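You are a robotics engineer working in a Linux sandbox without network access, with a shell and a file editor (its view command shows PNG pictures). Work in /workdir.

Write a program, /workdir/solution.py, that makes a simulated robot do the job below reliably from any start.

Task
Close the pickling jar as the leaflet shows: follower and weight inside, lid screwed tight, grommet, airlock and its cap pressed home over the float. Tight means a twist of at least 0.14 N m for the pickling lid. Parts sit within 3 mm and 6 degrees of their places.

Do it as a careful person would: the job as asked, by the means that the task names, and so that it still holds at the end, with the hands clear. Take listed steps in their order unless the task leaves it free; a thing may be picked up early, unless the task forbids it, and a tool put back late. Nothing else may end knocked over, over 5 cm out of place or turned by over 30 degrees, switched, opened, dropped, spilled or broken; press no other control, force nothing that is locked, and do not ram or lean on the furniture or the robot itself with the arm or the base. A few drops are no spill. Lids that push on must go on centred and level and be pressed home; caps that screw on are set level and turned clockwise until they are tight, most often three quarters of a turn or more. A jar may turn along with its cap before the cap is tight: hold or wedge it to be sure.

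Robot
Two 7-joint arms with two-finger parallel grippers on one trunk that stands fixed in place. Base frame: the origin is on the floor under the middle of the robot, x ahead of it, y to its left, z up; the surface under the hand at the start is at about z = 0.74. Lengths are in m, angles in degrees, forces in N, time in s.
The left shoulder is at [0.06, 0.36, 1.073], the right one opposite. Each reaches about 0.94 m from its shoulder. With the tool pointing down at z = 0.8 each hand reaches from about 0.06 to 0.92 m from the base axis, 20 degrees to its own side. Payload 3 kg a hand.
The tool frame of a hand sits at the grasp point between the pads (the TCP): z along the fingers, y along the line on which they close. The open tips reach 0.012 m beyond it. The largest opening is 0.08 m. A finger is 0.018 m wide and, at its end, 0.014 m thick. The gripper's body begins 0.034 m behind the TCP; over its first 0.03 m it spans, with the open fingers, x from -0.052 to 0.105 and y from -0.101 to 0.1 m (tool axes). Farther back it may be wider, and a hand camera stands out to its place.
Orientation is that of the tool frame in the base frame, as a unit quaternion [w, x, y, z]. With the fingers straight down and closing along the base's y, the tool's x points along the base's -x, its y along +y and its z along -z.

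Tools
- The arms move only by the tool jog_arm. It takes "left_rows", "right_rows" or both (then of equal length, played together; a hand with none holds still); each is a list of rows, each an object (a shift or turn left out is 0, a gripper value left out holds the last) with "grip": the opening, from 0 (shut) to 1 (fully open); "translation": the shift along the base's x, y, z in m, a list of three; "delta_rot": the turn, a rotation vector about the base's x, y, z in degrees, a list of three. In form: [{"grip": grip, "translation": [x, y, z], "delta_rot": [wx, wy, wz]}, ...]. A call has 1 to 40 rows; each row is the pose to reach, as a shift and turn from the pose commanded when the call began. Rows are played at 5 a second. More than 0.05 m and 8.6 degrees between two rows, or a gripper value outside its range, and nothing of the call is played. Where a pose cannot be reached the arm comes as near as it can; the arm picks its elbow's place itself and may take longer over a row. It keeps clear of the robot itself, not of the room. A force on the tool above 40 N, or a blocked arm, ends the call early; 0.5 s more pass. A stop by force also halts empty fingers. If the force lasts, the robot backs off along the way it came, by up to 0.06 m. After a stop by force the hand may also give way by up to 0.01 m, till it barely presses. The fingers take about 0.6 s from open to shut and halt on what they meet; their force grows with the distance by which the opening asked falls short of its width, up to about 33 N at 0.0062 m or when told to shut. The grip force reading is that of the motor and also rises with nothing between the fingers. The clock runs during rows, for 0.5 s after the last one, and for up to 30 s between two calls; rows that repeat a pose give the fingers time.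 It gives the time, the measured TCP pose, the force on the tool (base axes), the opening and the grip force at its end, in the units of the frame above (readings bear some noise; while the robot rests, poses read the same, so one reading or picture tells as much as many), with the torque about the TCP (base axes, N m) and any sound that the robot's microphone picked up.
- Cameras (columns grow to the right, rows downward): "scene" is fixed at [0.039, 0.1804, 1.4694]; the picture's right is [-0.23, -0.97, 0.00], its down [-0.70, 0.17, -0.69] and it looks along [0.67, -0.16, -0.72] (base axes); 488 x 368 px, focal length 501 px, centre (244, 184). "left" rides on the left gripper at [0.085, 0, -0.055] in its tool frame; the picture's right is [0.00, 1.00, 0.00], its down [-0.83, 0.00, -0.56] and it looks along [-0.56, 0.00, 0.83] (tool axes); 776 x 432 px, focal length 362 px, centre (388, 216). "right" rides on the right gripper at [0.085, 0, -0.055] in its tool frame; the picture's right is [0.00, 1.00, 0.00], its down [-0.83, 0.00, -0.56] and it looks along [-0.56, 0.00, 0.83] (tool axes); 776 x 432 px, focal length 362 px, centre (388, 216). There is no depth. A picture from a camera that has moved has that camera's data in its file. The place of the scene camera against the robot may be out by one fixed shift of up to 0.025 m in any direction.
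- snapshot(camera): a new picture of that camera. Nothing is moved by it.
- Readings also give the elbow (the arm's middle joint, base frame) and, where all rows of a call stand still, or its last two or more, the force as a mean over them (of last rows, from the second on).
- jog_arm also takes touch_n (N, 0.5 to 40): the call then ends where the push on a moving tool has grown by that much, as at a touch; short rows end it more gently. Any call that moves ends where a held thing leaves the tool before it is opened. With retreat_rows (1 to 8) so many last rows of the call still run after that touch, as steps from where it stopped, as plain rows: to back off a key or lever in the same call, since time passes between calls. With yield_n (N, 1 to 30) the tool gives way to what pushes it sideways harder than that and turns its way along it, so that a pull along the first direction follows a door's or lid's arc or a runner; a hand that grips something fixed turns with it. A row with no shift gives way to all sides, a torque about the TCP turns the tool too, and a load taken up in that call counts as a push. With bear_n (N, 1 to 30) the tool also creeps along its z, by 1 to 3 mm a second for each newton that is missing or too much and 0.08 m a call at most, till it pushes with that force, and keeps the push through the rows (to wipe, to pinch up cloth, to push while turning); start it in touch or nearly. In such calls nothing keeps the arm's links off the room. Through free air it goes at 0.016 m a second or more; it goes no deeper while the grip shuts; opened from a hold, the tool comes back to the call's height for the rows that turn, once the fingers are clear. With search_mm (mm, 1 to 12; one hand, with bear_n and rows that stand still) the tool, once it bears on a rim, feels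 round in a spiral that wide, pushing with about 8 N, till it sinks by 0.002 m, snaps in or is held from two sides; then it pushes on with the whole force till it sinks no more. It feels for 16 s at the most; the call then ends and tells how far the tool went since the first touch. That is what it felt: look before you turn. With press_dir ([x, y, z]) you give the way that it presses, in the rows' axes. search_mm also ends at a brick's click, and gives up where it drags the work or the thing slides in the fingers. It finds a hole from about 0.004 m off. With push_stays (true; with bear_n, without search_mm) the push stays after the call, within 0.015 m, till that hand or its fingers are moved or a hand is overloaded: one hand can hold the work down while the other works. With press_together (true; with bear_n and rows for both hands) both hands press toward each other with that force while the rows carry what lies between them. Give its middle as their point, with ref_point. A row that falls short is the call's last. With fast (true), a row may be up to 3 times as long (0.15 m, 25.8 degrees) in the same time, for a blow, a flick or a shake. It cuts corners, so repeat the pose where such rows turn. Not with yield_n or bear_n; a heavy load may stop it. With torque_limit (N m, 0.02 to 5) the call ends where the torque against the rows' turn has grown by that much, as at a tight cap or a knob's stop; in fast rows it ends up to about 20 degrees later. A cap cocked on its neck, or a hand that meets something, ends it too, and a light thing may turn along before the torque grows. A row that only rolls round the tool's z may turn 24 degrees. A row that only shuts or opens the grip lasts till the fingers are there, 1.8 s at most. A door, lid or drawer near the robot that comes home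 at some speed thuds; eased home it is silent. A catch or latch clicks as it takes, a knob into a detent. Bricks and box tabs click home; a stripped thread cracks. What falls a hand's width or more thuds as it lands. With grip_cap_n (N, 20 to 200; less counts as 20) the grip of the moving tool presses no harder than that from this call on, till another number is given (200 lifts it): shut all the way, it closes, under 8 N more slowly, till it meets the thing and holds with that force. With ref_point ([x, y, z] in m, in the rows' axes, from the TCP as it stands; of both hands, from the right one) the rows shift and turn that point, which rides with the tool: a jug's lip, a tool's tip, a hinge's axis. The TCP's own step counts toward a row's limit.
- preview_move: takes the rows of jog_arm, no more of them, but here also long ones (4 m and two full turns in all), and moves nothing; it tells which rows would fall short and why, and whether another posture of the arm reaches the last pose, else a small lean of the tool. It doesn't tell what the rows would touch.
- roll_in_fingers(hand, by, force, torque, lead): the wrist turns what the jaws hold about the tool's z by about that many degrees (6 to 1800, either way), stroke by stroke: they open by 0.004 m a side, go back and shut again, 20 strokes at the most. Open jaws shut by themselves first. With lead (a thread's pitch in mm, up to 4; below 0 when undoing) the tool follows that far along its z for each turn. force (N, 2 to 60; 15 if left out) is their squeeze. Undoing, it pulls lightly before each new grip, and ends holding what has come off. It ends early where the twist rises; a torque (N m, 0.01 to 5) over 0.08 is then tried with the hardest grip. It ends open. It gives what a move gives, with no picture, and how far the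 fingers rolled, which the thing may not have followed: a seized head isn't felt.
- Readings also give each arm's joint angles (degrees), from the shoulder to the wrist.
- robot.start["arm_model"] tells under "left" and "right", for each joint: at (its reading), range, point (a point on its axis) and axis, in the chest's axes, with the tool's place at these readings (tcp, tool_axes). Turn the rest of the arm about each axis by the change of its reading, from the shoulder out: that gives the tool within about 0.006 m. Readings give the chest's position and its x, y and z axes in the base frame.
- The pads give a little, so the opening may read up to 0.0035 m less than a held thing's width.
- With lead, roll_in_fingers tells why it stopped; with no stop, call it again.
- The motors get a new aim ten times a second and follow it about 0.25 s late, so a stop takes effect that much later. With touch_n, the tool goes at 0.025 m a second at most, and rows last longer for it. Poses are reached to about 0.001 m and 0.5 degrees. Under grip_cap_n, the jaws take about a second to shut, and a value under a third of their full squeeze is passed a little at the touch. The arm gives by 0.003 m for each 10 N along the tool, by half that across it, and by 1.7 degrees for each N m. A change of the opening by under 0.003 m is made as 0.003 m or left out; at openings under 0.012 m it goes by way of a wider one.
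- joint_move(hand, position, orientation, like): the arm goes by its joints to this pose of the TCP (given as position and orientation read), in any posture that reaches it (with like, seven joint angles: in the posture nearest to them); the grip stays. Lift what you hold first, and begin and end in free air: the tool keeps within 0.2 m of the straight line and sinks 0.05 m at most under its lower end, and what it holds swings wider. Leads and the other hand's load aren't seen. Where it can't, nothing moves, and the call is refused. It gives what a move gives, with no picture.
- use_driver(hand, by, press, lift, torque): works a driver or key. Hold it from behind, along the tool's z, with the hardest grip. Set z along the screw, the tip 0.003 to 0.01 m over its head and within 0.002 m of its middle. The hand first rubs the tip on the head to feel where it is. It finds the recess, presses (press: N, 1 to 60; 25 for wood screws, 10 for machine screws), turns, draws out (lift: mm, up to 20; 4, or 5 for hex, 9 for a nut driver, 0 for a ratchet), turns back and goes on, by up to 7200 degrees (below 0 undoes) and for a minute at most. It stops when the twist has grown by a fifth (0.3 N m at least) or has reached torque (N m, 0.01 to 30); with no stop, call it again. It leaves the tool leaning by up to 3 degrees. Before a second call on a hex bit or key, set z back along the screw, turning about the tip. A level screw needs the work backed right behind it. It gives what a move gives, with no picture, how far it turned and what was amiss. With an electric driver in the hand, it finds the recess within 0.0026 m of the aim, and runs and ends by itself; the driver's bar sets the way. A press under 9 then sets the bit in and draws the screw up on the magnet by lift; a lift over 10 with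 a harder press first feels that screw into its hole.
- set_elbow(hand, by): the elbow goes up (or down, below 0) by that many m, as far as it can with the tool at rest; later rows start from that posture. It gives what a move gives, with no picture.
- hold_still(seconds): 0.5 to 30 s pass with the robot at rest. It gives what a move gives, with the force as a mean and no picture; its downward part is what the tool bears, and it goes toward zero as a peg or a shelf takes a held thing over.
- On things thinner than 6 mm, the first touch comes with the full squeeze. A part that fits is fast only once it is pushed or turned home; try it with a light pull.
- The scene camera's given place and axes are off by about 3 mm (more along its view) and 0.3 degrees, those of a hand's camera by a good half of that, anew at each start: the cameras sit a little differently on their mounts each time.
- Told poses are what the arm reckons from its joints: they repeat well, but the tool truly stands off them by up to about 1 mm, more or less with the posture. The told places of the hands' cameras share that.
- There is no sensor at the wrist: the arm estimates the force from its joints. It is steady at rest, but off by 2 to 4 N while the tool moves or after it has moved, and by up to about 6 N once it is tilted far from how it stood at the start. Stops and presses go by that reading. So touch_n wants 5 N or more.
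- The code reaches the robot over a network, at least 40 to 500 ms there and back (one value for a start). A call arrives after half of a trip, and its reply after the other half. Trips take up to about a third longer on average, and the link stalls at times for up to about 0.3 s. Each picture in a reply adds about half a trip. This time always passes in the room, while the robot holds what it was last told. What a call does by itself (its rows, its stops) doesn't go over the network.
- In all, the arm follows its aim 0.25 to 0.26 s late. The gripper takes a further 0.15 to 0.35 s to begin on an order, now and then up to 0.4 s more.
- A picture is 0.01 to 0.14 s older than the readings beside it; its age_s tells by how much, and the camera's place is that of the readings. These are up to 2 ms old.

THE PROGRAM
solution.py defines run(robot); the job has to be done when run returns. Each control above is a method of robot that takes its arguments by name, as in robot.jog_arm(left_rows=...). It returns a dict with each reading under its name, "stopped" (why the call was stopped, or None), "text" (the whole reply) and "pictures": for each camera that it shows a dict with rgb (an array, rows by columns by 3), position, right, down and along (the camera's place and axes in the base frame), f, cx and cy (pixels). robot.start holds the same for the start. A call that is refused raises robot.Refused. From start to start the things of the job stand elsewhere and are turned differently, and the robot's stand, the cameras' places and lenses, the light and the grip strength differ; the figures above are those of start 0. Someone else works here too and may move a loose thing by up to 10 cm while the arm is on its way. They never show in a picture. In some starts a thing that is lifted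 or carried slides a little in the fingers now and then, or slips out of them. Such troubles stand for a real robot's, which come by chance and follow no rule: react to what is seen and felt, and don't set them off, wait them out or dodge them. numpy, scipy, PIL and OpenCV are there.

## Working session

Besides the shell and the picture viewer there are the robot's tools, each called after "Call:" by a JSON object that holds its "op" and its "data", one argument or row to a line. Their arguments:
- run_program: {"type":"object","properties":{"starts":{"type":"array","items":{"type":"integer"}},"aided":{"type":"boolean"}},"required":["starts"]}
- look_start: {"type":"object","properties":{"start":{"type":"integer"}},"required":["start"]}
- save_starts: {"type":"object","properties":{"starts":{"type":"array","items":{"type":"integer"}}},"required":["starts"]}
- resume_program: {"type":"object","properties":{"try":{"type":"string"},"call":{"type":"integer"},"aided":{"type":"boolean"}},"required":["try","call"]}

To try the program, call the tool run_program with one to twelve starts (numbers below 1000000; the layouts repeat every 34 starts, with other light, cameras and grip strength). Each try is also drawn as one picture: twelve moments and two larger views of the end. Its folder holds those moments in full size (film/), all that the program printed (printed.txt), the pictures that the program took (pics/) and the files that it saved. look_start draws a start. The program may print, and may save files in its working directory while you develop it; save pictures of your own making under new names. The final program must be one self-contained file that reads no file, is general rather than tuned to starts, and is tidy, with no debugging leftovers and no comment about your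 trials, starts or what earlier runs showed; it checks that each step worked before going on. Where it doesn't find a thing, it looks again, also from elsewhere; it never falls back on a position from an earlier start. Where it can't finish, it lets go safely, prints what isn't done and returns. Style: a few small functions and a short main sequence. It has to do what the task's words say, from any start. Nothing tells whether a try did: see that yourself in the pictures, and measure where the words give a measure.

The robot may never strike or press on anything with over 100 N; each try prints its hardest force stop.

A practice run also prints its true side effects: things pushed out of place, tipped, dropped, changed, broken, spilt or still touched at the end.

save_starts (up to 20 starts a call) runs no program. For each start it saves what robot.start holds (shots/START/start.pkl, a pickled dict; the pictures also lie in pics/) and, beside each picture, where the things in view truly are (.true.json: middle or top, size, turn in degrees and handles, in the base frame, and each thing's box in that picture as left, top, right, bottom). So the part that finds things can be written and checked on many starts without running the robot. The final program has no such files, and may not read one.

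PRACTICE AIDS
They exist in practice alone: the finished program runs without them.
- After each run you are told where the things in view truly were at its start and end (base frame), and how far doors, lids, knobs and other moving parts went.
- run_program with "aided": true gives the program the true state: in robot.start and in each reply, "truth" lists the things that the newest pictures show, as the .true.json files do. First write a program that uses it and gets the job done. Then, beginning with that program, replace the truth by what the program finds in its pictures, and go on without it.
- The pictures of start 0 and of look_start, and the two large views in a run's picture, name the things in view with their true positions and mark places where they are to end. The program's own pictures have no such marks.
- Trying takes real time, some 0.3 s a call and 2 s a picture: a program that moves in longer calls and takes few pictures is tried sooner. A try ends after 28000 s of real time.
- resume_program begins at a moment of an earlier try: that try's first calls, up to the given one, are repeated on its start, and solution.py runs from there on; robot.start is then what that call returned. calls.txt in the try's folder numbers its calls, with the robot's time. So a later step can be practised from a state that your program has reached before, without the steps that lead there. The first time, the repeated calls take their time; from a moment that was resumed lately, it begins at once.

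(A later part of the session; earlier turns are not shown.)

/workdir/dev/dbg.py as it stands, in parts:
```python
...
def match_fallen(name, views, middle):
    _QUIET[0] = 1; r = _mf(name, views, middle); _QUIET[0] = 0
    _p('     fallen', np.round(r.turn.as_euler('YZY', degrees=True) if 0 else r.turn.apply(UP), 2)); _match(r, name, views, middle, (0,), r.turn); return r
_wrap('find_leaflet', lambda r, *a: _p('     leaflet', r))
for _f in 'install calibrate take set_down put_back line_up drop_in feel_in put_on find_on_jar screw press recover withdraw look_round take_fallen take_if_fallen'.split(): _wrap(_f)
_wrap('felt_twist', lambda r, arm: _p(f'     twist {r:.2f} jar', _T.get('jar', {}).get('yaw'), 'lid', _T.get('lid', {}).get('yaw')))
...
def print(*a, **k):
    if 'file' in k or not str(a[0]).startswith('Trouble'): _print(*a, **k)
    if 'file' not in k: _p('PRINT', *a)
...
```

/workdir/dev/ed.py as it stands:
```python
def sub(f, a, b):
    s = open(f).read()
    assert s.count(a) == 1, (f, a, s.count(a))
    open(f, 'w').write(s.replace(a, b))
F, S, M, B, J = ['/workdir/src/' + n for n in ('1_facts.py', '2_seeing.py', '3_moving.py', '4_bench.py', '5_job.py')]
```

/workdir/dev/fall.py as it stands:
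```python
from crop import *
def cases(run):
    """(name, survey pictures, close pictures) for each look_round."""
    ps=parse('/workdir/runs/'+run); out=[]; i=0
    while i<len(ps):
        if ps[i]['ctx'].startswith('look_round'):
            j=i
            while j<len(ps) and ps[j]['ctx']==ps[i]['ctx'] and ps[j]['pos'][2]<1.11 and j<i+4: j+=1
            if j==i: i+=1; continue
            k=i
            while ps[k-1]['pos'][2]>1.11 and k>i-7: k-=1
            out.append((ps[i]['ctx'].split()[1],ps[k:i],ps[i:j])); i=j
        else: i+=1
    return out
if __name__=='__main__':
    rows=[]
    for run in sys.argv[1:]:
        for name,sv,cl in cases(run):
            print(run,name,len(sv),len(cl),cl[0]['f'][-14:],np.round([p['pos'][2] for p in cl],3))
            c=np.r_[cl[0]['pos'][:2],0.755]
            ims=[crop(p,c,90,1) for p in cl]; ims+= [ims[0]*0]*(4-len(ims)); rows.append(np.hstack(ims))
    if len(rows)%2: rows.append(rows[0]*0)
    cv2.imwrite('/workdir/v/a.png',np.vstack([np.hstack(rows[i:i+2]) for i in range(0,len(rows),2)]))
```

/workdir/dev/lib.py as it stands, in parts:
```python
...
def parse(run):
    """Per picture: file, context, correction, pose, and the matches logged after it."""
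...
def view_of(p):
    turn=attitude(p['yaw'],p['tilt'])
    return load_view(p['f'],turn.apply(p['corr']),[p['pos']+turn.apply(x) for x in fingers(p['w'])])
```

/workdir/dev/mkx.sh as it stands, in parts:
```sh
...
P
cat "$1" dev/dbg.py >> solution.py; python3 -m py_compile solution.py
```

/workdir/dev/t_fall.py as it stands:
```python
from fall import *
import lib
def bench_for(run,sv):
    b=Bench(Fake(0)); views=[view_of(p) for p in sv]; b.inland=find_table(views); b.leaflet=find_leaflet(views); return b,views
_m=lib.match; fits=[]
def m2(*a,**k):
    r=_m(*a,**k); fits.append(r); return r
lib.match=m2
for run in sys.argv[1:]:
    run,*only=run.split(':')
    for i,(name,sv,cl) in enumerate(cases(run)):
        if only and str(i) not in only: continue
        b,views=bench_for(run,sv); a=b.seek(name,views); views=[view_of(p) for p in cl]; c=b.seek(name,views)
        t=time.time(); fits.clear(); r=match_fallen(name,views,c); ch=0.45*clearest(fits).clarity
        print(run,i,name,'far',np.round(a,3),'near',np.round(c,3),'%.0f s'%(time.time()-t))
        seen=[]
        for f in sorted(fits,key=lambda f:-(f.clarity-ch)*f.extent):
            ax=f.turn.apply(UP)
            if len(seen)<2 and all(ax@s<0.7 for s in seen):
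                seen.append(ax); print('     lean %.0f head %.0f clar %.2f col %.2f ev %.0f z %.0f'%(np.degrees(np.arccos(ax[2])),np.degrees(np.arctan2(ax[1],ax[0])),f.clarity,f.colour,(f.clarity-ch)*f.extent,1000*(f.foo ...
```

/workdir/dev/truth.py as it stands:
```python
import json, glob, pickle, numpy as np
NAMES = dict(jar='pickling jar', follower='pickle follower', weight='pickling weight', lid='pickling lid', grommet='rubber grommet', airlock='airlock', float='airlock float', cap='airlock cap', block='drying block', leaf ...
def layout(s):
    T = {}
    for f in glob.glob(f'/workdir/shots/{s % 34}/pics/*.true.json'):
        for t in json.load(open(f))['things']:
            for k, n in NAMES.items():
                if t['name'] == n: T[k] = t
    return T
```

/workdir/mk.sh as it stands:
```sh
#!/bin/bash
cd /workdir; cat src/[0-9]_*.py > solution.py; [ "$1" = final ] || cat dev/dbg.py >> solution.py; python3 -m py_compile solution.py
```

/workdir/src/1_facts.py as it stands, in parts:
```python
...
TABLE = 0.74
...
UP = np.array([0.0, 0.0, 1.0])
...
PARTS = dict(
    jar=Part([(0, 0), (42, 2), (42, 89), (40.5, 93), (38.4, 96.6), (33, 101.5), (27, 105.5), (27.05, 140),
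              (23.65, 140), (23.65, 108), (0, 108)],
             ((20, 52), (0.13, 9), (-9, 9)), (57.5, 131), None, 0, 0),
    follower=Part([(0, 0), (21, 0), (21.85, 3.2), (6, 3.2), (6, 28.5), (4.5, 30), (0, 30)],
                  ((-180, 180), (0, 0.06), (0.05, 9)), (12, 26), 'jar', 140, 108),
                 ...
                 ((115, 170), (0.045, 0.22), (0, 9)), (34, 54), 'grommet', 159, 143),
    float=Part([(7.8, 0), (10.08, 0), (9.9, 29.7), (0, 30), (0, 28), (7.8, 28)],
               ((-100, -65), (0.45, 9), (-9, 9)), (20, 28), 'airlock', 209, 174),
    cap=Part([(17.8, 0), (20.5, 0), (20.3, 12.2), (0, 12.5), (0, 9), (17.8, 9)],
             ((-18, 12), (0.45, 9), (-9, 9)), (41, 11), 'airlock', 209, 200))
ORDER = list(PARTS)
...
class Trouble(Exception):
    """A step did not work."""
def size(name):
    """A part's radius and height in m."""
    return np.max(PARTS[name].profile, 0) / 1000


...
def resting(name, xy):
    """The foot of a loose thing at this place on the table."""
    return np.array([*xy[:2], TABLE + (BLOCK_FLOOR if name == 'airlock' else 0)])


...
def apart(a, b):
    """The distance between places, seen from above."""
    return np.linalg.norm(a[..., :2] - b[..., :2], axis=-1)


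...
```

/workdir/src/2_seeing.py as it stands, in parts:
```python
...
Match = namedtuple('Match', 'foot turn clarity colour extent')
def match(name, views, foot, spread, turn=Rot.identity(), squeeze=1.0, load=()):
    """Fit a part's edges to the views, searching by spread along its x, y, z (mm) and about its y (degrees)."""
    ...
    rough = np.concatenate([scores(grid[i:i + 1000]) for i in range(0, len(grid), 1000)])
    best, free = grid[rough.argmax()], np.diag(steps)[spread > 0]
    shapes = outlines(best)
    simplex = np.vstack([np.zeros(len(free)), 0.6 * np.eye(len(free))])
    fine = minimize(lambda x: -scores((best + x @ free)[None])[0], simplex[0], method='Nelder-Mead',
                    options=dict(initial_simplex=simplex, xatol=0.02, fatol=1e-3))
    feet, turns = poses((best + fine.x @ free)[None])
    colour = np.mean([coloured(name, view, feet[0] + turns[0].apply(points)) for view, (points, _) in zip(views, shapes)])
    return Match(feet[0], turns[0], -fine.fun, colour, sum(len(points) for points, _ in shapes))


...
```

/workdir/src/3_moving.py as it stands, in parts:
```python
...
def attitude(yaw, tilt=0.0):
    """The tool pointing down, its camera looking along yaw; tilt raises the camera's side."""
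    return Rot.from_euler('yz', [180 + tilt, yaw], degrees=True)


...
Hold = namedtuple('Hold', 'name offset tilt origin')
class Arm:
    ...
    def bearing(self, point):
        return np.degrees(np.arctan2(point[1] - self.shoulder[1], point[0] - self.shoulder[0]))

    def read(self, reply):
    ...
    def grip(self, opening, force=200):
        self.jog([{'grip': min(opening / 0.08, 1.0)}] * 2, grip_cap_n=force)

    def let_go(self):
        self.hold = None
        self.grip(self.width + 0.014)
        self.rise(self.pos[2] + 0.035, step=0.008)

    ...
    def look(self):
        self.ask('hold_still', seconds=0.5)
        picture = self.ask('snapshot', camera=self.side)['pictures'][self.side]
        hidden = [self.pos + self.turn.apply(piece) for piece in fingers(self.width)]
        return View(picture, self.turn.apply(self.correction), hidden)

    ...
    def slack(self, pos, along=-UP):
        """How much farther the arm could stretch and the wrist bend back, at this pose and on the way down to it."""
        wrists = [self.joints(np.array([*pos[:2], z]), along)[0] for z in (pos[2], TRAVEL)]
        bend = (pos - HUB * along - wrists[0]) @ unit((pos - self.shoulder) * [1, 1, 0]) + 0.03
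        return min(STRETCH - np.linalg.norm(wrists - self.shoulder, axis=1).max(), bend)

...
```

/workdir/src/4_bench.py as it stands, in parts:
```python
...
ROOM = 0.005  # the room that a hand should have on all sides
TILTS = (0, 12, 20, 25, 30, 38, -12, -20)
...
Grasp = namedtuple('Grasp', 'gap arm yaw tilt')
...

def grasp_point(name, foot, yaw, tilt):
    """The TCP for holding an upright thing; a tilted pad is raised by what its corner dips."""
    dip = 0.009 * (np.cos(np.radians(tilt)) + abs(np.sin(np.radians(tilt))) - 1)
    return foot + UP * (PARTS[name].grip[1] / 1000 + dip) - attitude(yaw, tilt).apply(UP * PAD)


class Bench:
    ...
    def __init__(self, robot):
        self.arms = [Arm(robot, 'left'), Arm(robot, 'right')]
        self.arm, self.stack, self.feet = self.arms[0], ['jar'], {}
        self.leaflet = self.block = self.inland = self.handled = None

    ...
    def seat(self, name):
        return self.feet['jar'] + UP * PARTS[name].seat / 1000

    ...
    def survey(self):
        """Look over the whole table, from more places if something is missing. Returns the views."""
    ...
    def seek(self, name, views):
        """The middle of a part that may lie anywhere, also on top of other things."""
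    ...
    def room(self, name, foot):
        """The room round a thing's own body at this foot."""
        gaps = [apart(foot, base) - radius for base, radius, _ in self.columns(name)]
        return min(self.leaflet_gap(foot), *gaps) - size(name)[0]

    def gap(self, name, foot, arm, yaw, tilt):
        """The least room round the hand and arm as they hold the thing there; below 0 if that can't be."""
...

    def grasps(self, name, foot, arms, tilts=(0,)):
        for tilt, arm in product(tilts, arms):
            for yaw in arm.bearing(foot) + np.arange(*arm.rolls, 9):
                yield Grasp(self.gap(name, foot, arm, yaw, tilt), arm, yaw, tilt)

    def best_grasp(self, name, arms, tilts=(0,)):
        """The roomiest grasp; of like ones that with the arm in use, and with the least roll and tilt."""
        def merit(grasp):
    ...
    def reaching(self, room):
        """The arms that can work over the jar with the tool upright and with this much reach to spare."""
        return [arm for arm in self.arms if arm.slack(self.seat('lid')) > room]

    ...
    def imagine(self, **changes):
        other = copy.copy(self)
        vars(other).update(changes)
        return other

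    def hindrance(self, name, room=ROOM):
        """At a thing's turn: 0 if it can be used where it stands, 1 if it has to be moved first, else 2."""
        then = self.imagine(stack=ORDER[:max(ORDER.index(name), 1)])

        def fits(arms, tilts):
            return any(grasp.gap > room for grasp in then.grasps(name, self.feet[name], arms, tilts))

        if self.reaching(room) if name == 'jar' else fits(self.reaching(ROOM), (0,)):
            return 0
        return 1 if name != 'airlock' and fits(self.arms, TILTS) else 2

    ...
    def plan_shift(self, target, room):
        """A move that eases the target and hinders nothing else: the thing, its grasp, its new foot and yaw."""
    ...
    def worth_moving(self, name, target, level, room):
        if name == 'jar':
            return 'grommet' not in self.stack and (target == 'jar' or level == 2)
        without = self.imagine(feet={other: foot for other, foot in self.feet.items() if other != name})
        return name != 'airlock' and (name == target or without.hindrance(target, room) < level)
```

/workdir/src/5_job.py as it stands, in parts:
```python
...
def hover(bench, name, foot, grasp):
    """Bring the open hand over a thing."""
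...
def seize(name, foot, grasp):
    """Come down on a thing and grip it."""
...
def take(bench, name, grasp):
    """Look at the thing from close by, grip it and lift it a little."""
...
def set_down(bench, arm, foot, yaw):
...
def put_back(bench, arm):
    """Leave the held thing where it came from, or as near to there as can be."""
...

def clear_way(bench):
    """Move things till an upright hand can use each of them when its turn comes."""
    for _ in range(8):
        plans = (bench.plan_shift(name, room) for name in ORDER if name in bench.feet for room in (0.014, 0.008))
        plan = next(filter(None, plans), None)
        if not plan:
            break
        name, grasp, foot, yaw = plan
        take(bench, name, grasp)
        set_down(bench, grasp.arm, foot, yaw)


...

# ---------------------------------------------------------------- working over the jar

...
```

```bash
cd /workdir && cat dev/crop.py dev/lib.py dev/mlib.py | head -150
```

```text
import sys, cv2, numpy as np
from lib import *
def crop(p, point, half=70, scale=3):
    v=view_of(p); u=np.int32(v.project(np.array(point,float))); im=cv2.imread(p['f'])
    im=cv2.copyMakeBorder(im,200,200,200,200,cv2.BORDER_CONSTANT)[u[1]+200-half:u[1]+200+half,u[0]+200-half:u[0]+200+half]
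    return cv2.resize(im,None,fx=scale,fy=scale,interpolation=cv2.INTER_CUBIC)
import sys, re, json, glob, pickle, time, numpy as np, cv2
sys.path.insert(0,'/workdir/dev')
exec(''.join(open(f).read() for f in sorted(glob.glob('/workdir/src/[0-9]_*.py'))))
from truth import layout
class Fake:
    class Refused(Exception): pass
    def __init__(s, n): s.start = pickle.load(open(f'/workdir/shots/{n % 34}/start.pkl','rb'))
def load_view(f, corr=np.zeros(3), hidden=None):
    d=json.load(open(f[:-4]+'.json')); d['rgb']=cv2.imread(f)[...,::-1]
    if hidden is None:
        A=np.array([d['right'],d['down'],d['along']]).T; C=np.array([[0,1,0],[-.83,0,-.56],[-.56,0,.83]]).T
        turn=Rot.from_matrix(A@C.T); pos=np.array(d['position'])-turn.apply([.085,0,-.055])
        hidden=[pos+turn.apply(p) for p in fingers(0.08)]
    return View(d,corr,hidden)
def parse(run):
    """Per picture: file, context, correction, pose, and the matches logged after it."""
    pics=[f for f in sorted(glob.glob(run+'/pics/*.png'),key=lambda f:int(f.split('/')[-1].split('_')[0])) if not f.split('/')[-1].startswith('000')]
    nums=lambda s: np.array(re.findall(r'-?\d+\.?\d*(?:e[-+]?\d+)?',s),float)
    out=[]; ctx=''; corr={'l':np.zeros(3),'r':np.zeros(3)}; last=None
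    for l in open(run+'/log.txt'):
        if l.startswith('>>'): ctx=l[3:].strip()
        elif ' snap' in l[:12]:
            if len(out)>=len(pics): break
            out.append(dict(f=pics[len(out)],ctx=ctx,corr=corr[last['side']].copy(),matches=[],**last))
        elif l.startswith('#') and ' yaw ' in l and "'seconds'" not in l:
            last=dict(side=l.split()[2],pos=nums(re.search(r'\[(.*?)\]',l)[1]),yaw=float(re.search(r'yaw (\S+)',l)[1]),tilt=float(re.search(r'tilt (\S+?),',l)[1]),w=float(re.search(r' w (\S+)',l)[1]))
        elif 'correction' in l: corr[last['side']]=nums(l)/1000
        elif l.strip().startswith('match') and out and 'truth' in l:
            br=re.findall(r'\[([^\]]*)\]',l); out[-1]['matches'].append((l.split()[1],nums(br[0]),nums(br[0])-nums(br[2])/1000))
    return out
def view_of(p):
    turn=attitude(p['yaw'],p['tilt'])
    return load_view(p['f'],turn.apply(p['corr']),[p['pos']+turn.apply(x) for x in fingers(p['w'])])
NAMES = dict(jar='pickling jar', follower='pickle follower', weight='pickling weight', lid='pickling lid', grommet='rubber grommet', airlock='airlock', float='airlock float', cap='airlock cap', block='drying block', leaflet='pickling jar leaflet')
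DIA = dict(follower=0.011, weight=0.04, lid=0.062, grommet=0.026, airlock=0.034, float=0.02, cap=0.041)
GZ = dict(follower=0.772, weight=0.764, lid=0.755, grommet=0.759, airlock=0.802, float=0.776, cap=0.754)
T = {}
def upd(o):
    for t in o['truth']:
        for k, n in NAMES.items():
            if t['name'] == n: T[k] = t
def see(robot, arm, *names):
    upd(robot.snapshot(camera=arm.side))
    for n in names: print('      TRUTH', n, {k: v for k, v in T[n].items() if k not in ('name', 'size')})
def world(skip):
    cols = [(*t['centre'][:2], max(t['size'][:2]) / 2 * (1.42 if k == 'block' else 1), t['foot_top_z'][1]) for k, t in T.items() if k not in (skip, 'leaflet')]
    return cols, (T['leaflet']['centre'][:2], T['leaflet']['yaw'] + 180)
def pick(robot, arm, n):
    print('PICK', n)
    for _ in range(2):
        p = np.array([*T[n]['centre'][:2], GZ[n]]); w = min(0.08, DIA[n] + 0.02)
        s, gap, yaw, tilt = plan_grasp(arm, p, w, *world(n)); print('   plan', gap, yaw)
        arm.travel(p + [0, 0, 0.06], yaw, width=w)
        see(robot, arm, n)
        if np.linalg.norm(np.array(T[n]['centre'][:2]) - p[:2]) < 0.002: break
    arm.settle(p + [0, 0, 0.02]); arm.settle(p)
    arm.grip(0, 20 if n != 'lid' else 200)
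    see(robot, arm, n)
    arm.move(p + [0, 0, 0.03]); see(robot, arm, n)
def over(robot, arm, target, z):
    p = np.array([*T[target]['centre'][:2], z])
    arm.travel(p, azimuth(arm, p)); arm.settle(p)
    return p
```

```bash
cd /workdir/dev && cat > t_hand.py <<'EOF'
from lib import *
import lib
def collect(name):
    out=[]
    for run in sorted(glob.glob('/workdir/runs/04[02]_*')):
        ps=[p for p in parse(run) if p['ctx']=='line_up '+name and any(m[0]==name for m in p['matches'])][:1]
        for p in ps:
            m=[m for m in p['matches'] if m[0]==name][0]; b=[m for m in p['matches'] if m[0]==PARTS[name].base][-1]
            out.append((run[-11:],p,view_of(p),m[2],b[1]-b[2]))
    return out
def test(name,data,profile=None,tag=''):
    if profile: PARTS[name]=PARTS[name]._replace(profile=profile)
    rows=[]
    for run,p,v,truth,berr in data:
        up=attitude(p['yaw'],p['tilt'])*attitude(0,0).inv()
        r=match(name,[v],truth+[0.0005,-0.0005,0.0005],(6,1.5,8,9),up)
        e=r.foot-truth-berr*[1,1,0]
        rows.append([*(up.inv().apply(e)*1000),(up.inv()*r.turn).as_rotvec(degrees=True)[1],r.clarity])
    a=np.array(rows); print(name,tag or profile,'\n   n',len(a),'median',np.round(np.median(a,0),2),'sd',np.round(a.std(0),2),flush=True); return a
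if __name__=='__main__':
    d=collect('cap'); test('cap',d)
    for pr in ([(17.8,0),(20.5,0),(20.5,11.5),(19.5,12.5),(0,12.5),(0,9),(17.8,9)],[(17.8,0),(20.5,0),(20.5,12.5),(0,12.5),(0,9),(17.8,9)],[(17.8,0),(20.5,0),(20.5,12),(0,12),(0,9),(17.8,9)]): test('cap',d,pr)
    d=collect('float'); test('float',d)
    for pr in ([(7.8,0),(10.08,0),(10.08,29),(9,30),(0,30),(0,28),(7.8,28)],[(7.8,0),(10.08,0),(10.08,30),(0,30),(0,28),(7.8,28)],[(7.8,0),(10.08,0),(10.08,29.5),(0,30),(0,28),(7.8,28)]): test('float',d,pr)
    for n in 'follower weight lid airlock'.split(): test(n,collect(n))
EOF
time python3 t_hand.py
```

```text
cap None 
   n 19 median [ 1.38 -0.17 -1.09 -1.8   1.28] sd [0.84 0.54 0.69 1.02 0.1 ]
cap [(17.8, 0), (20.5, 0), (20.5, 11.5), (19.5, 12.5), (0, 12.5), (0, 9), (17.8, 9)] 
   n 19 median [ 0.15 -0.08  0.12 -0.21  1.3 ] sd [0.46 0.54 0.53 0.2  0.1 ]
cap [(17.8, 0), (20.5, 0), (20.5, 12.5), (0, 12.5), (0, 9), (17.8, 9)] 
   n 19 median [ 1.44 -0.28 -1.57 -1.19  1.27] sd [1.01 0.55 0.81 1.43 0.1 ]
cap [(17.8, 0), (20.5, 0), (20.5, 12), (0, 12), (0, 9), (17.8, 9)] 
   n 19 median [ 0.86 -0.03 -0.72 -0.85  1.31] sd [0.72 0.55 0.63 0.45 0.11]
float None 
   n 19 median [ 1.04  0.08 -0.83  3.27  1.34] sd [0.72 0.4  0.48 2.02 0.1 ]
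float [(7.8, 0), (10.08, 0), (10.08, 29), (9, 30), (0, 30), (0, 28), (7.8, 28)] 
   n 19 median [0.49 0.06 0.03 0.07 1.28] sd [0.76 0.41 0.42 0.46 0.1 ]
float [(7.8, 0), (10.08, 0), (10.08, 30), (0, 30), (0, 28), (7.8, 28)] 
   n 19 median [ 1.68  0.07 -1.69  3.14  1.33] sd [0.59 0.42 0.52 2.17 0.1 ]
float [(7.8, 0), (10.08, 0), (10.08, 29.5), (0, 30), (0, 28), (7.8, 28)] 
   n 19 median [ 0.94  0.03 -0.68 -0.22  1.32] sd [0.7  0.4  0.45 1.88 0.1 ]
follower None 
   n 21 median [-0.52 -0.12  0.92  0.28  0.78] sd [0.94 0.56 0.66 0.69 0.05]
weight None 
   n 21 median [-0.18  0.06  0.46 -0.01  1.15] sd [0.61 0.4  0.49 0.33 0.07]
lid None 
   n 21 median [-0.63  0.03  0.96 -0.27  0.85] sd [0.6  0.46 0.39 0.22 0.16]
airlock None 
   n 19 median [ 0.18 -0.01  0.37 -0.62  0.8 ] sd [0.78 0.57 0.43 0.26 0.1 ]
real	2m41.826s
user	2m31.464s
sys	0m15.506s
```

```bash
cd /workdir && PYTHONPATH=dev python3 - <<'EOF'
from ed import *
sub(F,"[(7.8, 0), (10.08, 0), (9.9, 29.7), (0, 30), (0, 28), (7.8, 28)]","[(7.8, 0), (10.08, 0), (10.08, 29), (9, 30), (0, 30), (0, 28), (7.8, 28)]")
sub(F,"[(17.8, 0), (20.5, 0), (20.3, 12.2), (0, 12.5), (0, 9), (17.8, 9)]","[(17.8, 0), (20.5, 0), (20.5, 11.5), (19.5, 12.5), (0, 12.5), (0, 9), (17.8, 9)]")
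EOF
cd dev; python3 fall.py 041_start7 041_start17 042_start12 042_start25 042_start29 042_start31; cat xs.sh; ./xs.sh ../runs/041_start7 ../runs/041_start17 2>&1 | cut -c1-200 | head -80
```

```text
041_start7 cap 4 4 s/142_left.png [0.815 0.815 0.815 0.814]
041_start17 float 4 4 s/182_left.png [0.836 0.837 0.836 0.836]
041_start17 float 4 4 s/257_left.png [0.842 0.842 0.841 0.842]
041_start17 grommet 4 4 /358_right.png [0.814 0.815 0.815 0.815]
041_start17 grommet 4 4 /429_right.png [0.819 0.819 0.82  0.82 ]
041_start17 grommet 4 4 s/498_left.png [0.82  0.819 0.82  0.819]
041_start17 follower 4 4 /622_right.png [0.83  0.83  0.829 0.83 ]
041_start17 airlock 7 4 s/718_left.png [0.878 0.878 0.877 0.878]
041_start17 airlock 4 4 /786_right.png [0.913 0.912 0.913 0.913]
042_start12 lid 7 4 s/302_left.png [0.946 0.945 0.946 0.946]
042_start12 float 4 4 /492_right.png [0.842 0.842 0.842 0.902]
042_start25 cap 4 4 /559_right.png [0.82  0.819 0.819 0.82 ]
042_start25 cap 4 4 /618_right.png [0.815 0.814 0.814 0.815]
042_start29 lid 4 4 /088_right.png [0.814 0.875 0.815 0.836]
042_start29 grommet 4 4 /365_right.png [0.939 0.94  0.939 0.939]
042_start29 grommet 4 4 /412_right.png [0.939 0.94  0.939 0.938]
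042_start29 grommet 4 4 /460_right.png [0.938 0.94  0.939 0.94 ]
042_start29 grommet 4 4 /506_right.png [0.939 0.939 0.94  0.94 ]
042_start29 grommet 4 4 /553_right.png [0.939 0.939 0.939 0.939]
042_start31 weight 4 4 /228_right.png [0.824 0.824 0.824 0.825]
#!/bin/bash
for r in "$@"; do echo "#### $r"; grep -E -A0 "====|TIPPED|TRUTH|SKIP|NO PLACE|^!!|seek|fallen|out of reach" -A1 $r/log.txt | grep -E "====|TIPPED|TRUTH|SKIP|NO PLACE|^!!|seek|fallen \[|match .* s0 .*x[234]|match \w+ x[234] s0|out of reach" | sed -E "s/\{'name': '[a-z ]+', 'centre': (\[[^]]*\]).*'tilt': ([0-9]+).*/\1 tilt \2/; s/ F \[.*out of reach.*/ OUT OF REACH/; s/ +/ /g; s/ d \[[^]]*\] lean [-0-9.]+//" | uniq | cut -c1-150; done
#### ../runs/041_start7
==== CASE cap 2
TIPPED cap 82
 TRUTH [0.288, 0.083, 0.746] tilt 180
TIPPED cap 165
 TRUTH [0.314, 0.133, 0.746] tilt 180
 seek cap x4 [0.315 0.133 0.75 ] truth [0.314, 0.133, 0.746] tilt 180
 fallen [0. 0. 1.]
 match cap x4 s0 [0.3154 0.133 0.7412] clar 1.42 col 0.90 | truth err [1.4 0. 1.4] tilt 180
==== RESULT cap [0.314, 0.133, 0.746] tilt 180
==== CASE float 1
==== FAILED float the float slipped out of the fingers [0.694, -0.133, 0.755] tilt 179
==== CASE grommet 2
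TIPPED grommet 77
 TRUTH [0.389, 0.076, 0.749] tilt 0
==== FAILED grommet the fingers did not get down to the grommet [0.389, 0.076, 0.749] tilt 0
==== CASE lid 2
TIPPED lid 90
 TRUTH [0.712, 0.088, 0.751] tilt 0
==== FAILED lid the fingers missed the lid [0.712, 0.088, 0.751] tilt 0
==== CASE follower 1
TIPPED follower 85
 TRUTH [0.454, -0.11, 0.755] tilt 0
 seek follower x4 [ 1.038 -0.248 0.885] truth [0.454, -0.11, 0.755] tilt 0
!! TROUBLE look_round no hand can get at the follower
==== FAILED follower no hand can get at the follower [0.454, -0.11, 0.755] tilt 0
==== CASE airlock 1
==== FAILED airlock the airlock slipped out of the fingers [0.509, 0.024, 0.777] tilt 0
#### ../runs/041_start17
==== CASE cap 2
TIPPED cap 83
 TRUTH [0.427, 0.11, 0.76] tilt 90
==== FAILED cap the cap slipped out of the fingers [0.434, 0.112, 0.747] tilt 179
==== CASE float 1
TIPPED float 78
 TRUTH [0.545, -0.05, 0.75] tilt 90
 seek float x4 [ 0.546 -0.047 0.755] truth [0.545, -0.05, 0.75] tilt 90
 seek float x4 [ 0.546 -0.05 0.755] truth [0.545, -0.05, 0.75] tilt 90
 fallen [-0.5 -0.87 0. ]
 match float x4 s0 [ 0.5533 -0.0361 0.7506] clar 1.04 col 0.90 | truth err [0.8 0.9 0.6] tilt 90
 seek float x4 [ 0.543 -0.053 0.76 ] truth [0.543, -0.054, 0.755] tilt 0
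 seek float x4 [ 0.543 -0.053 0.765] truth [0.543, -0.054, 0.755] tilt 0
 fallen [0. 0. 1.]
 match float x4 s0 [ 0.5439 -0.0538 0.7402] clar 1.58 col 0.81 | truth err [0.9 0.2 0.2] tilt 0
==== RESULT float [0.543, -0.054, 0.755] tilt 0
==== CASE grommet 2
TIPPED grommet 78
 TRUTH [0.49, -0.01, 0.752] tilt 90
TIPPED grommet 165
 TRUTH [0.493, -0.017, 0.749] tilt 180
 seek grommet x4 [ 0.492 -0.017 0.745] truth [0.493, -0.017, 0.749] tilt 180
 fallen [ 0. 0. -1.]
 match grommet x4 s0 [ 0.4922 -0.0166 0.7579] clar 1.34 col 0.87 | truth err [-0.8 0.4 -0.1] tilt 180
 seek grommet x4 [ 0.492 -0.017 0.75 ] truth [0.488, -0.018, 0.75] tilt 54
 seek grommet x4 [ 0.489 -0.017 0.75 ] truth [0.488, -0.018, 0.75] tilt 54
 fallen [0.78 0.21 0.59]
 match grommet x4 s0 [ 0.4809 -0.0197 0.7451] clar 1.22 col 0.87 | truth err [-0. 0.2 0.4] tilt 54
 seek grommet x4 [ 0.489 -0.017 0.75 ] truth [0.489, -0.017, 0.749] tilt 0
 seek grommet x4 [ 0.489 -0.017 0.755] truth [0.489, -0.017, 0.749] tilt 0
 fallen [0. 0. 1.]
 match grommet x4 s0 [ 0.4901 -0.0162 0.7402] clar 1.56 col 0.89 | truth err [1.1 0.8 0.2] tilt 0
==== RESULT grommet [0.489, -0.017, 0.749] tilt 0
==== CASE lid 2
TIPPED lid 90
 TRUTH [0.746, 0.087, 0.771] tilt 90
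==== FAILED lid the lid slipped out of the fingers [0.746, 0.087, 0.771] tilt 90
==== CASE follower 1
TIPPED follower 84
 TRUTH [0.706, -0.033, 0.755] tilt 0
 seek follower x4 [ 0.669 -0.068 0.75 ] truth [0.706, -0.033, 0.755] tilt 0
 seek follower x4 [0.66 0.052 0.82 ] truth [0.706, -0.033, 0.755] tilt 0
 fallen [-0.84 0. -0.54]
 match follower x4 s0 [0.678 0.0572 0.8315] clar 0.06 col 0.25 | truth err [-40.5 90.2 68.3] tilt 0
!! TROUBLE take_if_fallen the follower is not to be found
==== FAILED follower the follower is not to be found [0.706, -0.033, 0.755] tilt 0
==== CASE airlock 1
TIPPED airlock 83
 TRUTH [0.363, -0.091, 0.777] tilt 0
 seek airlock x7 [ 0.321 -0.023 0.77 ] truth [0.363, -0.091, 0.777] tilt 0
 seek airlock x4 [ 0.318 -0.026 0.76 ] truth [0.363, -0.091, 0.777] tilt 0
```

View /workdir/v/a.png

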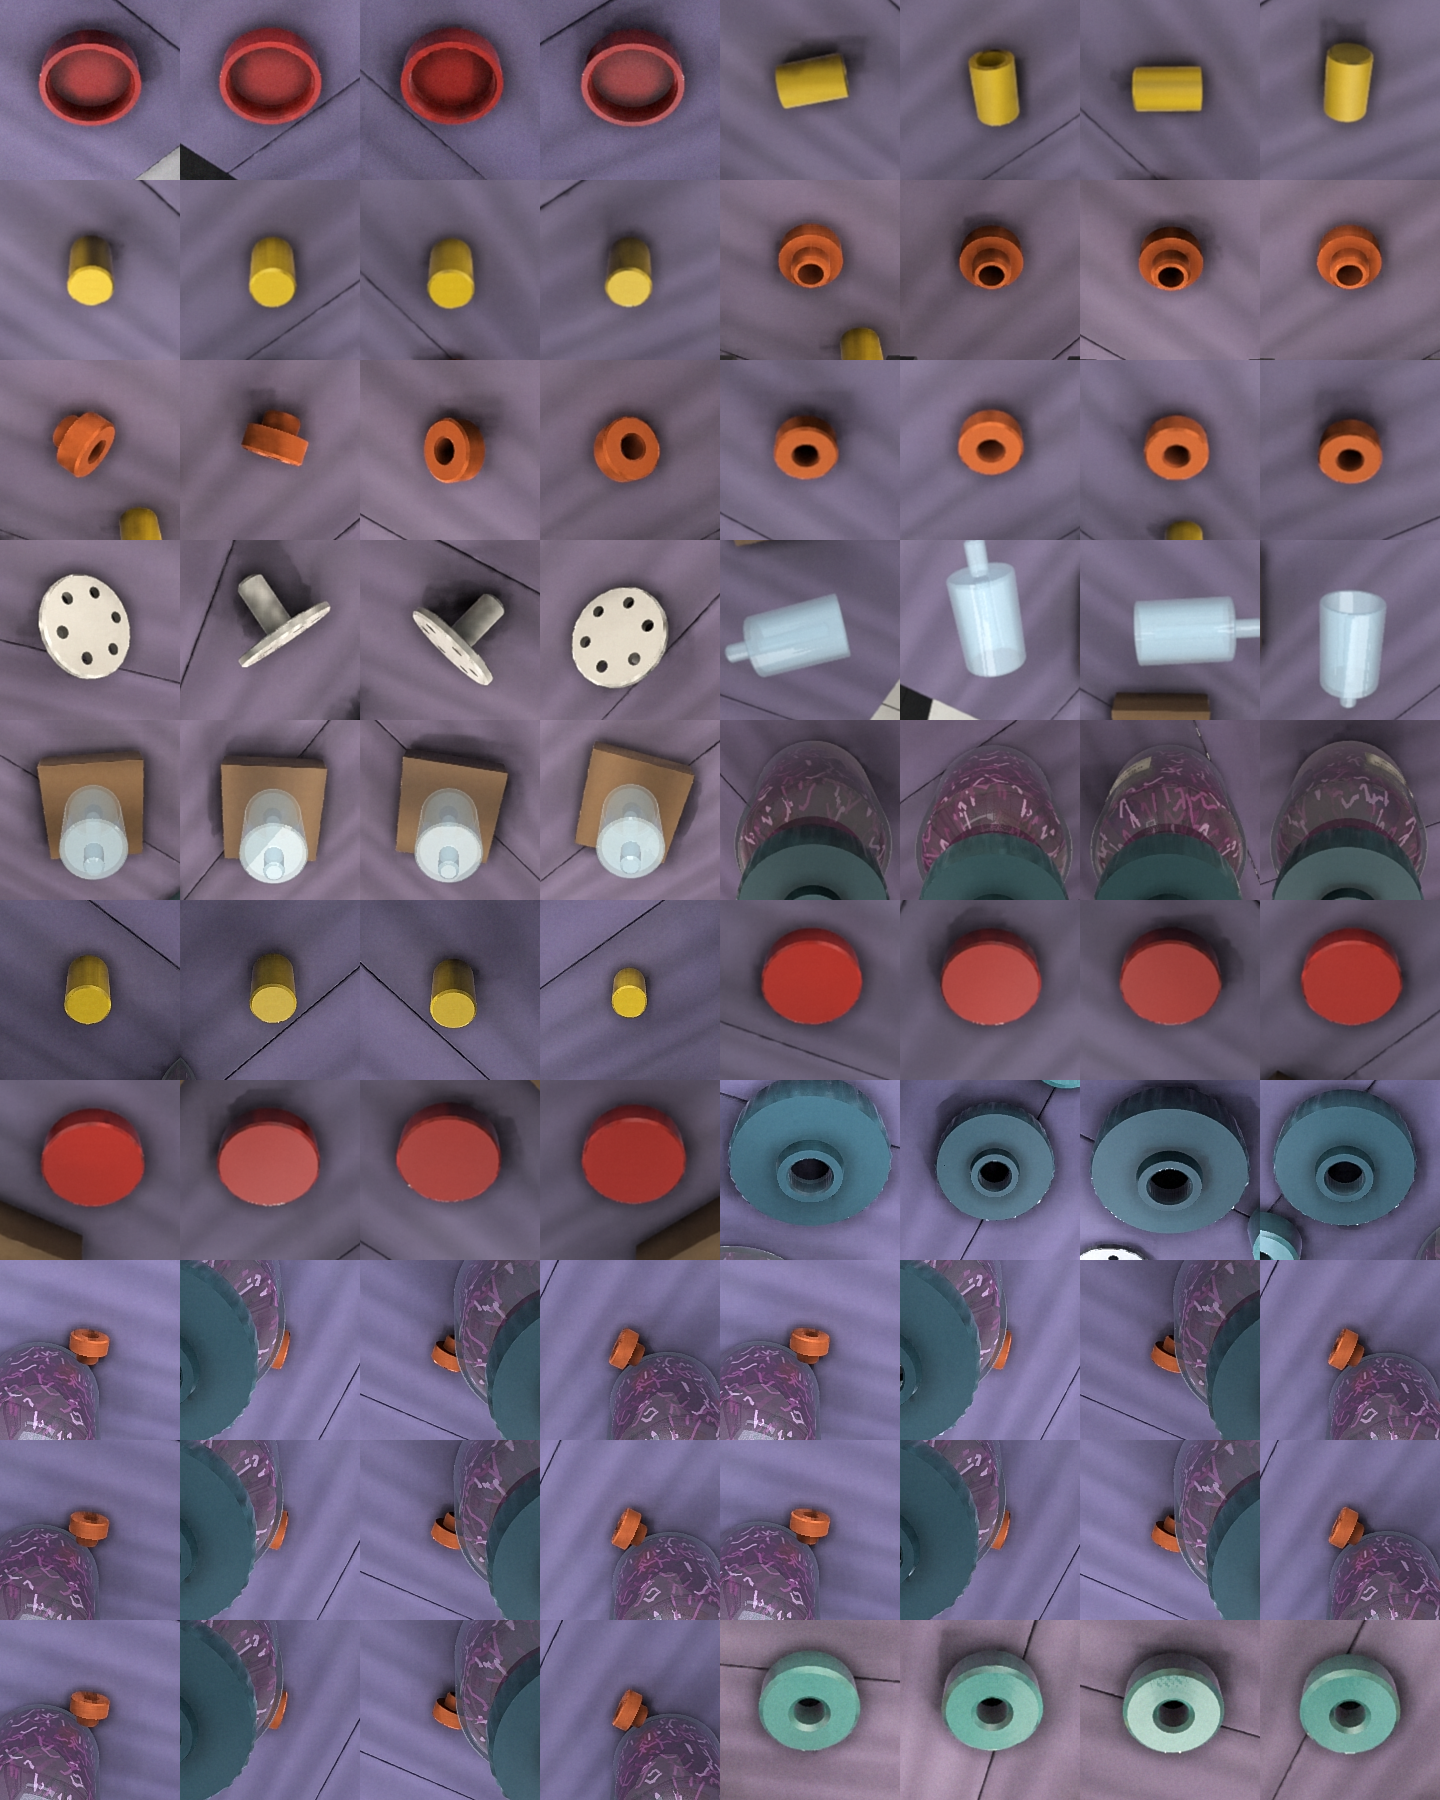

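```bash
cd /workdir/dev && (python3 t_fall.py 041_start7 041_start17:0:1 042_start12:1 042_start25 > /tmp/a.txt 2>&1 & python3 t_fall.py 041_start17:2:3:4:5 042_start29:0:1 042_start31 > /tmp/b.txt 2>&1; wait; cat /tmp/a.txt /tmp/b.txt)
```

```text
041_start7 0 cap far [0.315 0.133 0.75 ] near [0.315 0.133 0.75 ] 18 s
     lean 180 head 0 clar 1.34 col 0.91 ev 672 z 12
     lean 0 head 0 clar 1.42 col 0.91 ev 646 z 1
041_start17 0 float far [ 0.546 -0.047  0.755] near [ 0.546 -0.05   0.755] 14 s
     lean 90 head 60 clar 1.03 col 0.91 ev 316 z 11
     lean 90 head -120 clar 1.04 col 0.91 ev 293 z 11
041_start17 1 float far [ 0.543 -0.053  0.76 ] near [ 0.543 -0.053  0.765] 16 s
     lean 0 head 0 clar 1.58 col 0.81 ev 570 z 0
     lean 180 head 0 clar 1.24 col 0.80 ev 341 z 30
042_start12 1 float far [0.471 0.073 0.76 ] near [0.471 0.073 0.765] 15 s
     lean 0 head 0 clar 1.54 col 0.84 ev 556 z -1
     lean 180 head 0 clar 1.22 col 0.85 ev 346 z 28
042_start25 0 cap far [ 0.573 -0.002  0.755] near [ 0.573 -0.002  0.75 ] 17 s
     lean 0 head 0 clar 1.46 col 0.91 ev 662 z -0
     lean 180 head 0 clar 0.81 col 0.91 ev 144 z 11
042_start25 1 cap far [0.477 0.028 0.75 ] near [0.477 0.028 0.75 ] 19 s
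     lean 0 head 0 clar 1.42 col 0.91 ev 643 z -0
     lean 180 head 0 clar 0.80 col 0.92 ev 153 z 11
041_start17 2 grommet far [ 0.492 -0.017  0.745] near [ 0.492 -0.017  0.745] 35 s
     lean 180 head 0 clar 1.34 col 0.87 ev 785 z 18
     lean 0 head 0 clar 1.02 col 0.88 ev 411 z -7
041_start17 3 grommet far [ 0.492 -0.017  0.75 ] near [ 0.489 -0.017  0.75 ] 36 s
     lean 54 head 15 clar 1.19 col 0.88 ev 572 z 5
     lean 0 head 0 clar 0.54 col 0.79 ev 7 z 0
041_start17 4 grommet far [ 0.489 -0.017  0.75 ] near [ 0.489 -0.017  0.755] 36 s
     lean 0 head 0 clar 1.56 col 0.89 ev 849 z 0
     lean 180 head 0 clar 0.77 col 0.88 ev 70 z 25
041_start17 5 follower far [ 0.669 -0.068  0.75 ] near [ 0.663 -0.068  0.755] 16 s
     lean 123 head -120 clar 1.06 col 0.65 ev 340 z 20
     lean 123 head -15 clar 0.32 col 0.57 ev -106 z 16
042_start29 0 lid far [ 0.705 -0.011  0.75 ] near [ 0.705 -0.008  0.755] 26 s
     lean 0 head 0 clar 0.93 col 0.88 ev 686 z 0
     lean 180 head 0 clar 0.45 col 0.68 ev 44 z 34
042_start29 1 grommet far [ 0.732 -0.065  0.75 ] near [ 0.732 -0.062  0.755] 11 s
     lean 90 head 90 clar 0.63 col 0.60 ev 249 z 13
     lean 90 head -90 clar 0.61 col 0.53 ev 233 z 13
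042_start31 0 weight far [ 0.6   -0.206  0.755] near [ 0.6   -0.206  0.75 ] 17 s
     lean 0 head 0 clar 1.30 col 0.61 ev 913 z 0
     lean 90 head -90 clar 0.37 col 0.65 ev -169 z 9
```

```bash
cd /workdir && PYTHONPATH=dev python3 - <<'EOF'
from ed import *
sub(S,"""    return Match(feet[0], turns[0], -fine.fun, colour, sum(len(points) for points, _ in shapes))
""","""    extent = sum(len(np.unique((points - UP * 0.001) // 0.004, axis=0)) for points, _ in shapes)
    return Match(feet[0], turns[0], -fine.fun, colour, extent)
""")
EOF
cd dev; (python3 t_fall.py 041_start7 041_start17:0:1:6:7 042_start12:1 042_start25 > /tmp/a.txt 2>&1 & python3 t_fall.py 041_start17:2:3:4:5 042_start29:0:1 042_start31 > /tmp/b.txt 2>&1; wait; cat /tmp/a.txt /tmp/b.txt)
```

```text
041_start7 0 cap far [0.315 0.133 0.75 ] near [0.315 0.133 0.75 ] 17 s
     lean 180 head 0 clar 1.34 col 0.91 ev 240 z 12
     lean 0 head 0 clar 1.42 col 0.91 ev 208 z 1
041_start17 0 float far [ 0.546 -0.047  0.755] near [ 0.546 -0.05   0.755] 14 s
     lean 90 head 60 clar 1.03 col 0.91 ev 103 z 11
     lean 90 head -120 clar 1.04 col 0.91 ev 100 z 11
041_start17 1 float far [ 0.543 -0.053  0.76 ] near [ 0.543 -0.053  0.765] 15 s
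     lean 0 head 0 clar 1.58 col 0.81 ev 158 z 0
     lean 180 head 0 clar 1.24 col 0.80 ev 112 z 30
041_start17 6 airlock far [ 0.321 -0.023  0.77 ] near [ 0.318 -0.026  0.76 ] 19 s
     lean 90 head 45 clar 0.73 col 0.81 ev 144 z 16
     lean 90 head -135 clar 0.32 col 0.76 ev -3 z 16
041_start17 7 airlock far [ 0.363 -0.092  0.805] near [ 0.363 -0.092  0.8  ] 20 s
     lean 0 head 0 clar 0.83 col 0.76 ev 207 z 2
     lean 90 head -45 clar 0.27 col 0.48 ev -36 z 53
042_start12 1 float far [0.471 0.073 0.76 ] near [0.471 0.073 0.765] 12 s
     lean 0 head 0 clar 1.54 col 0.84 ev 153 z -1
     lean 180 head 0 clar 1.22 col 0.85 ev 115 z 28
042_start25 0 cap far [ 0.573 -0.002  0.755] near [ 0.573 -0.002  0.75 ] 14 s
     lean 0 head 0 clar 1.46 col 0.91 ev 213 z -0
     lean 180 head 0 clar 0.81 col 0.91 ev 51 z 11
042_start25 1 cap far [0.477 0.028 0.75 ] near [0.477 0.028 0.75 ] 14 s
     lean 0 head 0 clar 1.42 col 0.91 ev 207 z -0
     lean 180 head 0 clar 0.80 col 0.92 ev 55 z 11
041_start17 2 grommet far [ 0.492 -0.017  0.745] near [ 0.492 -0.017  0.745] 35 s
     lean 180 head 0 clar 1.34 col 0.87 ev 222 z 18
     lean 0 head 0 clar 1.02 col 0.88 ev 121 z -7
041_start17 3 grommet far [ 0.492 -0.017  0.75 ] near [ 0.489 -0.017  0.75 ] 35 s
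     lean 54 head 15 clar 1.19 col 0.88 ev 176 z 5
     lean 0 head 0 clar 0.54 col 0.79 ev 2 z 0
041_start17 4 grommet far [ 0.489 -0.017  0.75 ] near [ 0.489 -0.017  0.755] 36 s
     lean 0 head 0 clar 1.56 col 0.89 ev 249 z 0
     lean 180 head 0 clar 0.77 col 0.88 ev 20 z 25
041_start17 5 follower far [ 0.669 -0.068  0.75 ] near [ 0.663 -0.068  0.755] 13 s
     lean 123 head -120 clar 1.06 col 0.65 ev 158 z 20
     lean 123 head -15 clar 0.32 col 0.57 ev -47 z 16
042_start29 0 lid far [ 0.705 -0.011  0.75 ] near [ 0.705 -0.008  0.755] 22 s
     lean 0 head 0 clar 0.93 col 0.88 ev 287 z 0
     lean 180 head 0 clar 0.45 col 0.68 ev 19 z 34
042_start29 1 grommet far [ 0.732 -0.065  0.75 ] near [ 0.732 -0.062  0.755] 8 s
     lean 90 head 90 clar 0.63 col 0.60 ev 81 z 13
     lean 90 head -90 clar 0.61 col 0.53 ev 76 z 13
042_start31 0 weight far [ 0.6   -0.206  0.755] near [ 0.6   -0.206  0.75 ] 12 s
     lean 0 head 0 clar 1.30 col 0.61 ev 390 z 0
     lean 90 head -90 clar 0.37 col 0.65 ev -79 z 9
```

```bash
cd /workdir && PYTHONPATH=dev python3 - <<'EOF'
from ed import *
sub(B,"""        self.arm, self.stack, self.feet = self.arms[0], ['jar'], {}
""","""        self.arm, self.stack, self.feet, self.fallen = self.arms[0], ['jar'], {}, {}
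""")
sub(B,"""    def grasps(self, name, foot, arms, tilts=(0,)):
        for tilt, arm in product(tilts, arms):
            for yaw in arm.bearing(foot) + np.arange(*arm.rolls, 9):
                yield Grasp(self.gap(name, foot, arm, yaw, tilt), arm, yaw, tilt)
""","""    def grasps(self, name, foot, arms, tilts=(0,)):
        \"\"\"All ways to grip a thing across its axis.\"\"\"
        for tilt, arm in product(tilts, arms):
            for yaw in arm.bearing(foot) + np.arange(*arm.rolls, 9):
                if name not in self.fallen or skew(yaw, self.fallen[name]) < 0.4:
                    yield Grasp(self.gap(name, foot, arm, yaw, tilt), arm, yaw, tilt)
""")
sub(B,"""def grasp_point(name""","""def skew(yaw, axis):
    \"\"\"How far the line on which the fingers close is from square to this axis.\"\"\"
    return abs(attitude(yaw).apply([0, 1, 0]) @ axis)


def grasp_point(name""")
sub(B,"""        if self.reaching(room) if name == 'jar' else""","""        if name in self.fallen:
            return 0 if fits(self.arms, TILTS) else 2
        if self.reaching(room) if name == 'jar' else""")
sub(B,"""            return 'grommet' not in self.stack and (target == 'jar' or level == 2)
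""","""            return ('grommet' not in self.stack or 'airlock' in self.feet) and (target == 'jar' or level == 2)
""")
s=open(J).read()
a=s.index('def clear_way'); b=s.index('# ---------------------------------------------------------------- working over')
s=s[:a]+'''def shift(bench, name, grasp, foot, yaw):
    take(bench, name, grasp)
    set_down(bench, grasp.arm, foot, yaw)


def clear_way(bench):
    """Move things till an upright hand can use each of them when its turn comes."""
    for _ in range(8):
        plans = (bench.plan_shift(name, room) for name in ORDER if name in bench.feet for room in (0.014, 0.008))
        plan = next(filter(None, plans), None)
        if not plan:
            break
        shift(bench, *plan)


# ---------------------------------------------------------------- setting things right

def look_round(bench, name, middle):
    """Pictures of a part from up to four sides, each from as low as there is room."""
    arm, views = max(bench.arms, key=lambda arm: arm.slack(middle)), []
    for yaw in arm.bearing(middle) + np.linspace(*arm.rolls, 4):
        for tilt, height in product(TILTS, np.arange(0, 0.2, 0.02)):
            if bench.gap(name, middle + UP * (height + 0.04), arm, yaw, tilt) > 2 * ROOM:
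                hover(bench, name, middle + UP * height, Grasp(0, arm, yaw, tilt))
                views.append(arm.look())
                break
    return views


def inspect(bench, name, overview):
    """Look closely at a part. Returns how it lies, unless it stands on the table or over its seat."""
    views = look_round(bench, name, bench.seek(name, overview))
    views += overview if len(views) < 2 else []
    seen = match_fallen(name, views, bench.seek(name, views))
    if seen.clarity < 0.4 or seen.colour < 0.2:
        raise Trouble(f'the {name} is not to be found')
    bench.feet.pop(name, None)
    if seen.turn.apply(UP)[2] > 0.9:
        if seen.foot[2] < resting(name, seen.foot)[2] + 0.005:
            bench.feet[name] = resting(name, seen.foot)
            return None
        if name == ORDER[len(bench.stack)] and apart(seen.foot, bench.feet['jar']) < 0.007:
            return None
    return seen


def stand_up(bench, name, seen):
    """Grip a fallen part and tip it as far toward upright as the hand can; if it is hemmed in, make room instead."""
    def upright(grasp):
        x, _, z = attitude(grasp.yaw, grasp.tilt).inv().apply(axis)
        return np.degrees(np.arctan2(x, -z))

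    def merit(grasp):
        left = max(upright(grasp) - 55, -25 - upright(grasp), 0)
        return (min(grasp.gap, ROOM) + 0.02 * min(grasp.gap, 0.04) - 0.01 * skew(grasp.yaw, axis) ** 2
                - 3e-5 * left - 1e-6 * abs(grasp.tilt))

    axis = seen.turn.apply(UP)
    pad = np.maximum(seen.foot + 0.7 * size(name)[1] * axis, [-9, -9, TABLE + 0.011])
    foot = pad - UP * PARTS[name].grip[1] / 1000
    scene = bench.imagine(feet={**bench.feet, name: foot}, fallen={name: axis})
    plan = scene.plan_shift(name, 0.014) or scene.plan_shift(name, 0.008)
    if plan:
        return shift(bench, *plan)
    grasp = max(scene.grasps(name, foot, bench.arms, (*TILTS, -25)), key=merit)
    arm, bench.handled = grasp.arm, name
    hover(bench, name, foot, grasp)
    seize(name, foot, grasp)
    arm.hold = Hold(name, arm.turn.inv().apply(seen.foot - arm.pos) * [1, 0, 1], upright(grasp), resting(name, pad))
    put_back(bench, arm)


def recover(bench):
    """Get the hands free, look at everything anew, and stand up the part last handled if it has fallen."""
    name = bench.handled
    if not bench.arm.hold:
        bench.arm.let_go()
    for _ in range(8):
        views = bench.survey()
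        holder = next((arm for arm in bench.arms if arm.hold), None)
        if holder:
            put_back(bench, holder)
        elif name not in (None, *bench.stack) and (seen := inspect(bench, name, views)):
            stand_up(bench, name, seen)
        else:
            return
    raise Trouble(f'the {name} does not stay upright')


'''+s[b:]
open(J,'w').write(s)
sub('dev/dbg.py','look_round take_fallen take_if_fallen','look_round stand_up inspect shift')
EOF
./mk.sh && python3 -c "import sys; print(sys.version)"; sed -n 296,306p runs/042_start29/calls.txt | cut -c1-150; cat dev/mkx.sh
```

```text
3.13.15 (main, Aug  5 2026, 12:25:43) [GCC 15.3.0]
296 680.5 s jog_arm
297 681.9 s jog_arm
298 686.2 s jog_arm
299 687.5 s hold_still
300 687.7 s snapshot
301 691.8 s jog_arm
302 693.1 s jog_arm
303 694.9 s jog_arm
304 696.1 s jog_arm
305 697.6 s jog_arm
306 700.5 s joint_move
#!/bin/bash
# usage: mkx.sh experiment.py  -> solution.py = src + experiment (redefines run) + logger
cd /workdir; cat src/[0-9]_*.py > solution.py
python3 - >> solution.py <<'P'
import pickle
s=pickle.load(open('/workdir/shots/3/start.pkl','rb'))
print('_MODEL =', repr(s['arm_model']))
P
cat "$1" dev/dbg.py >> solution.py; python3 -m py_compile solution.py
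```

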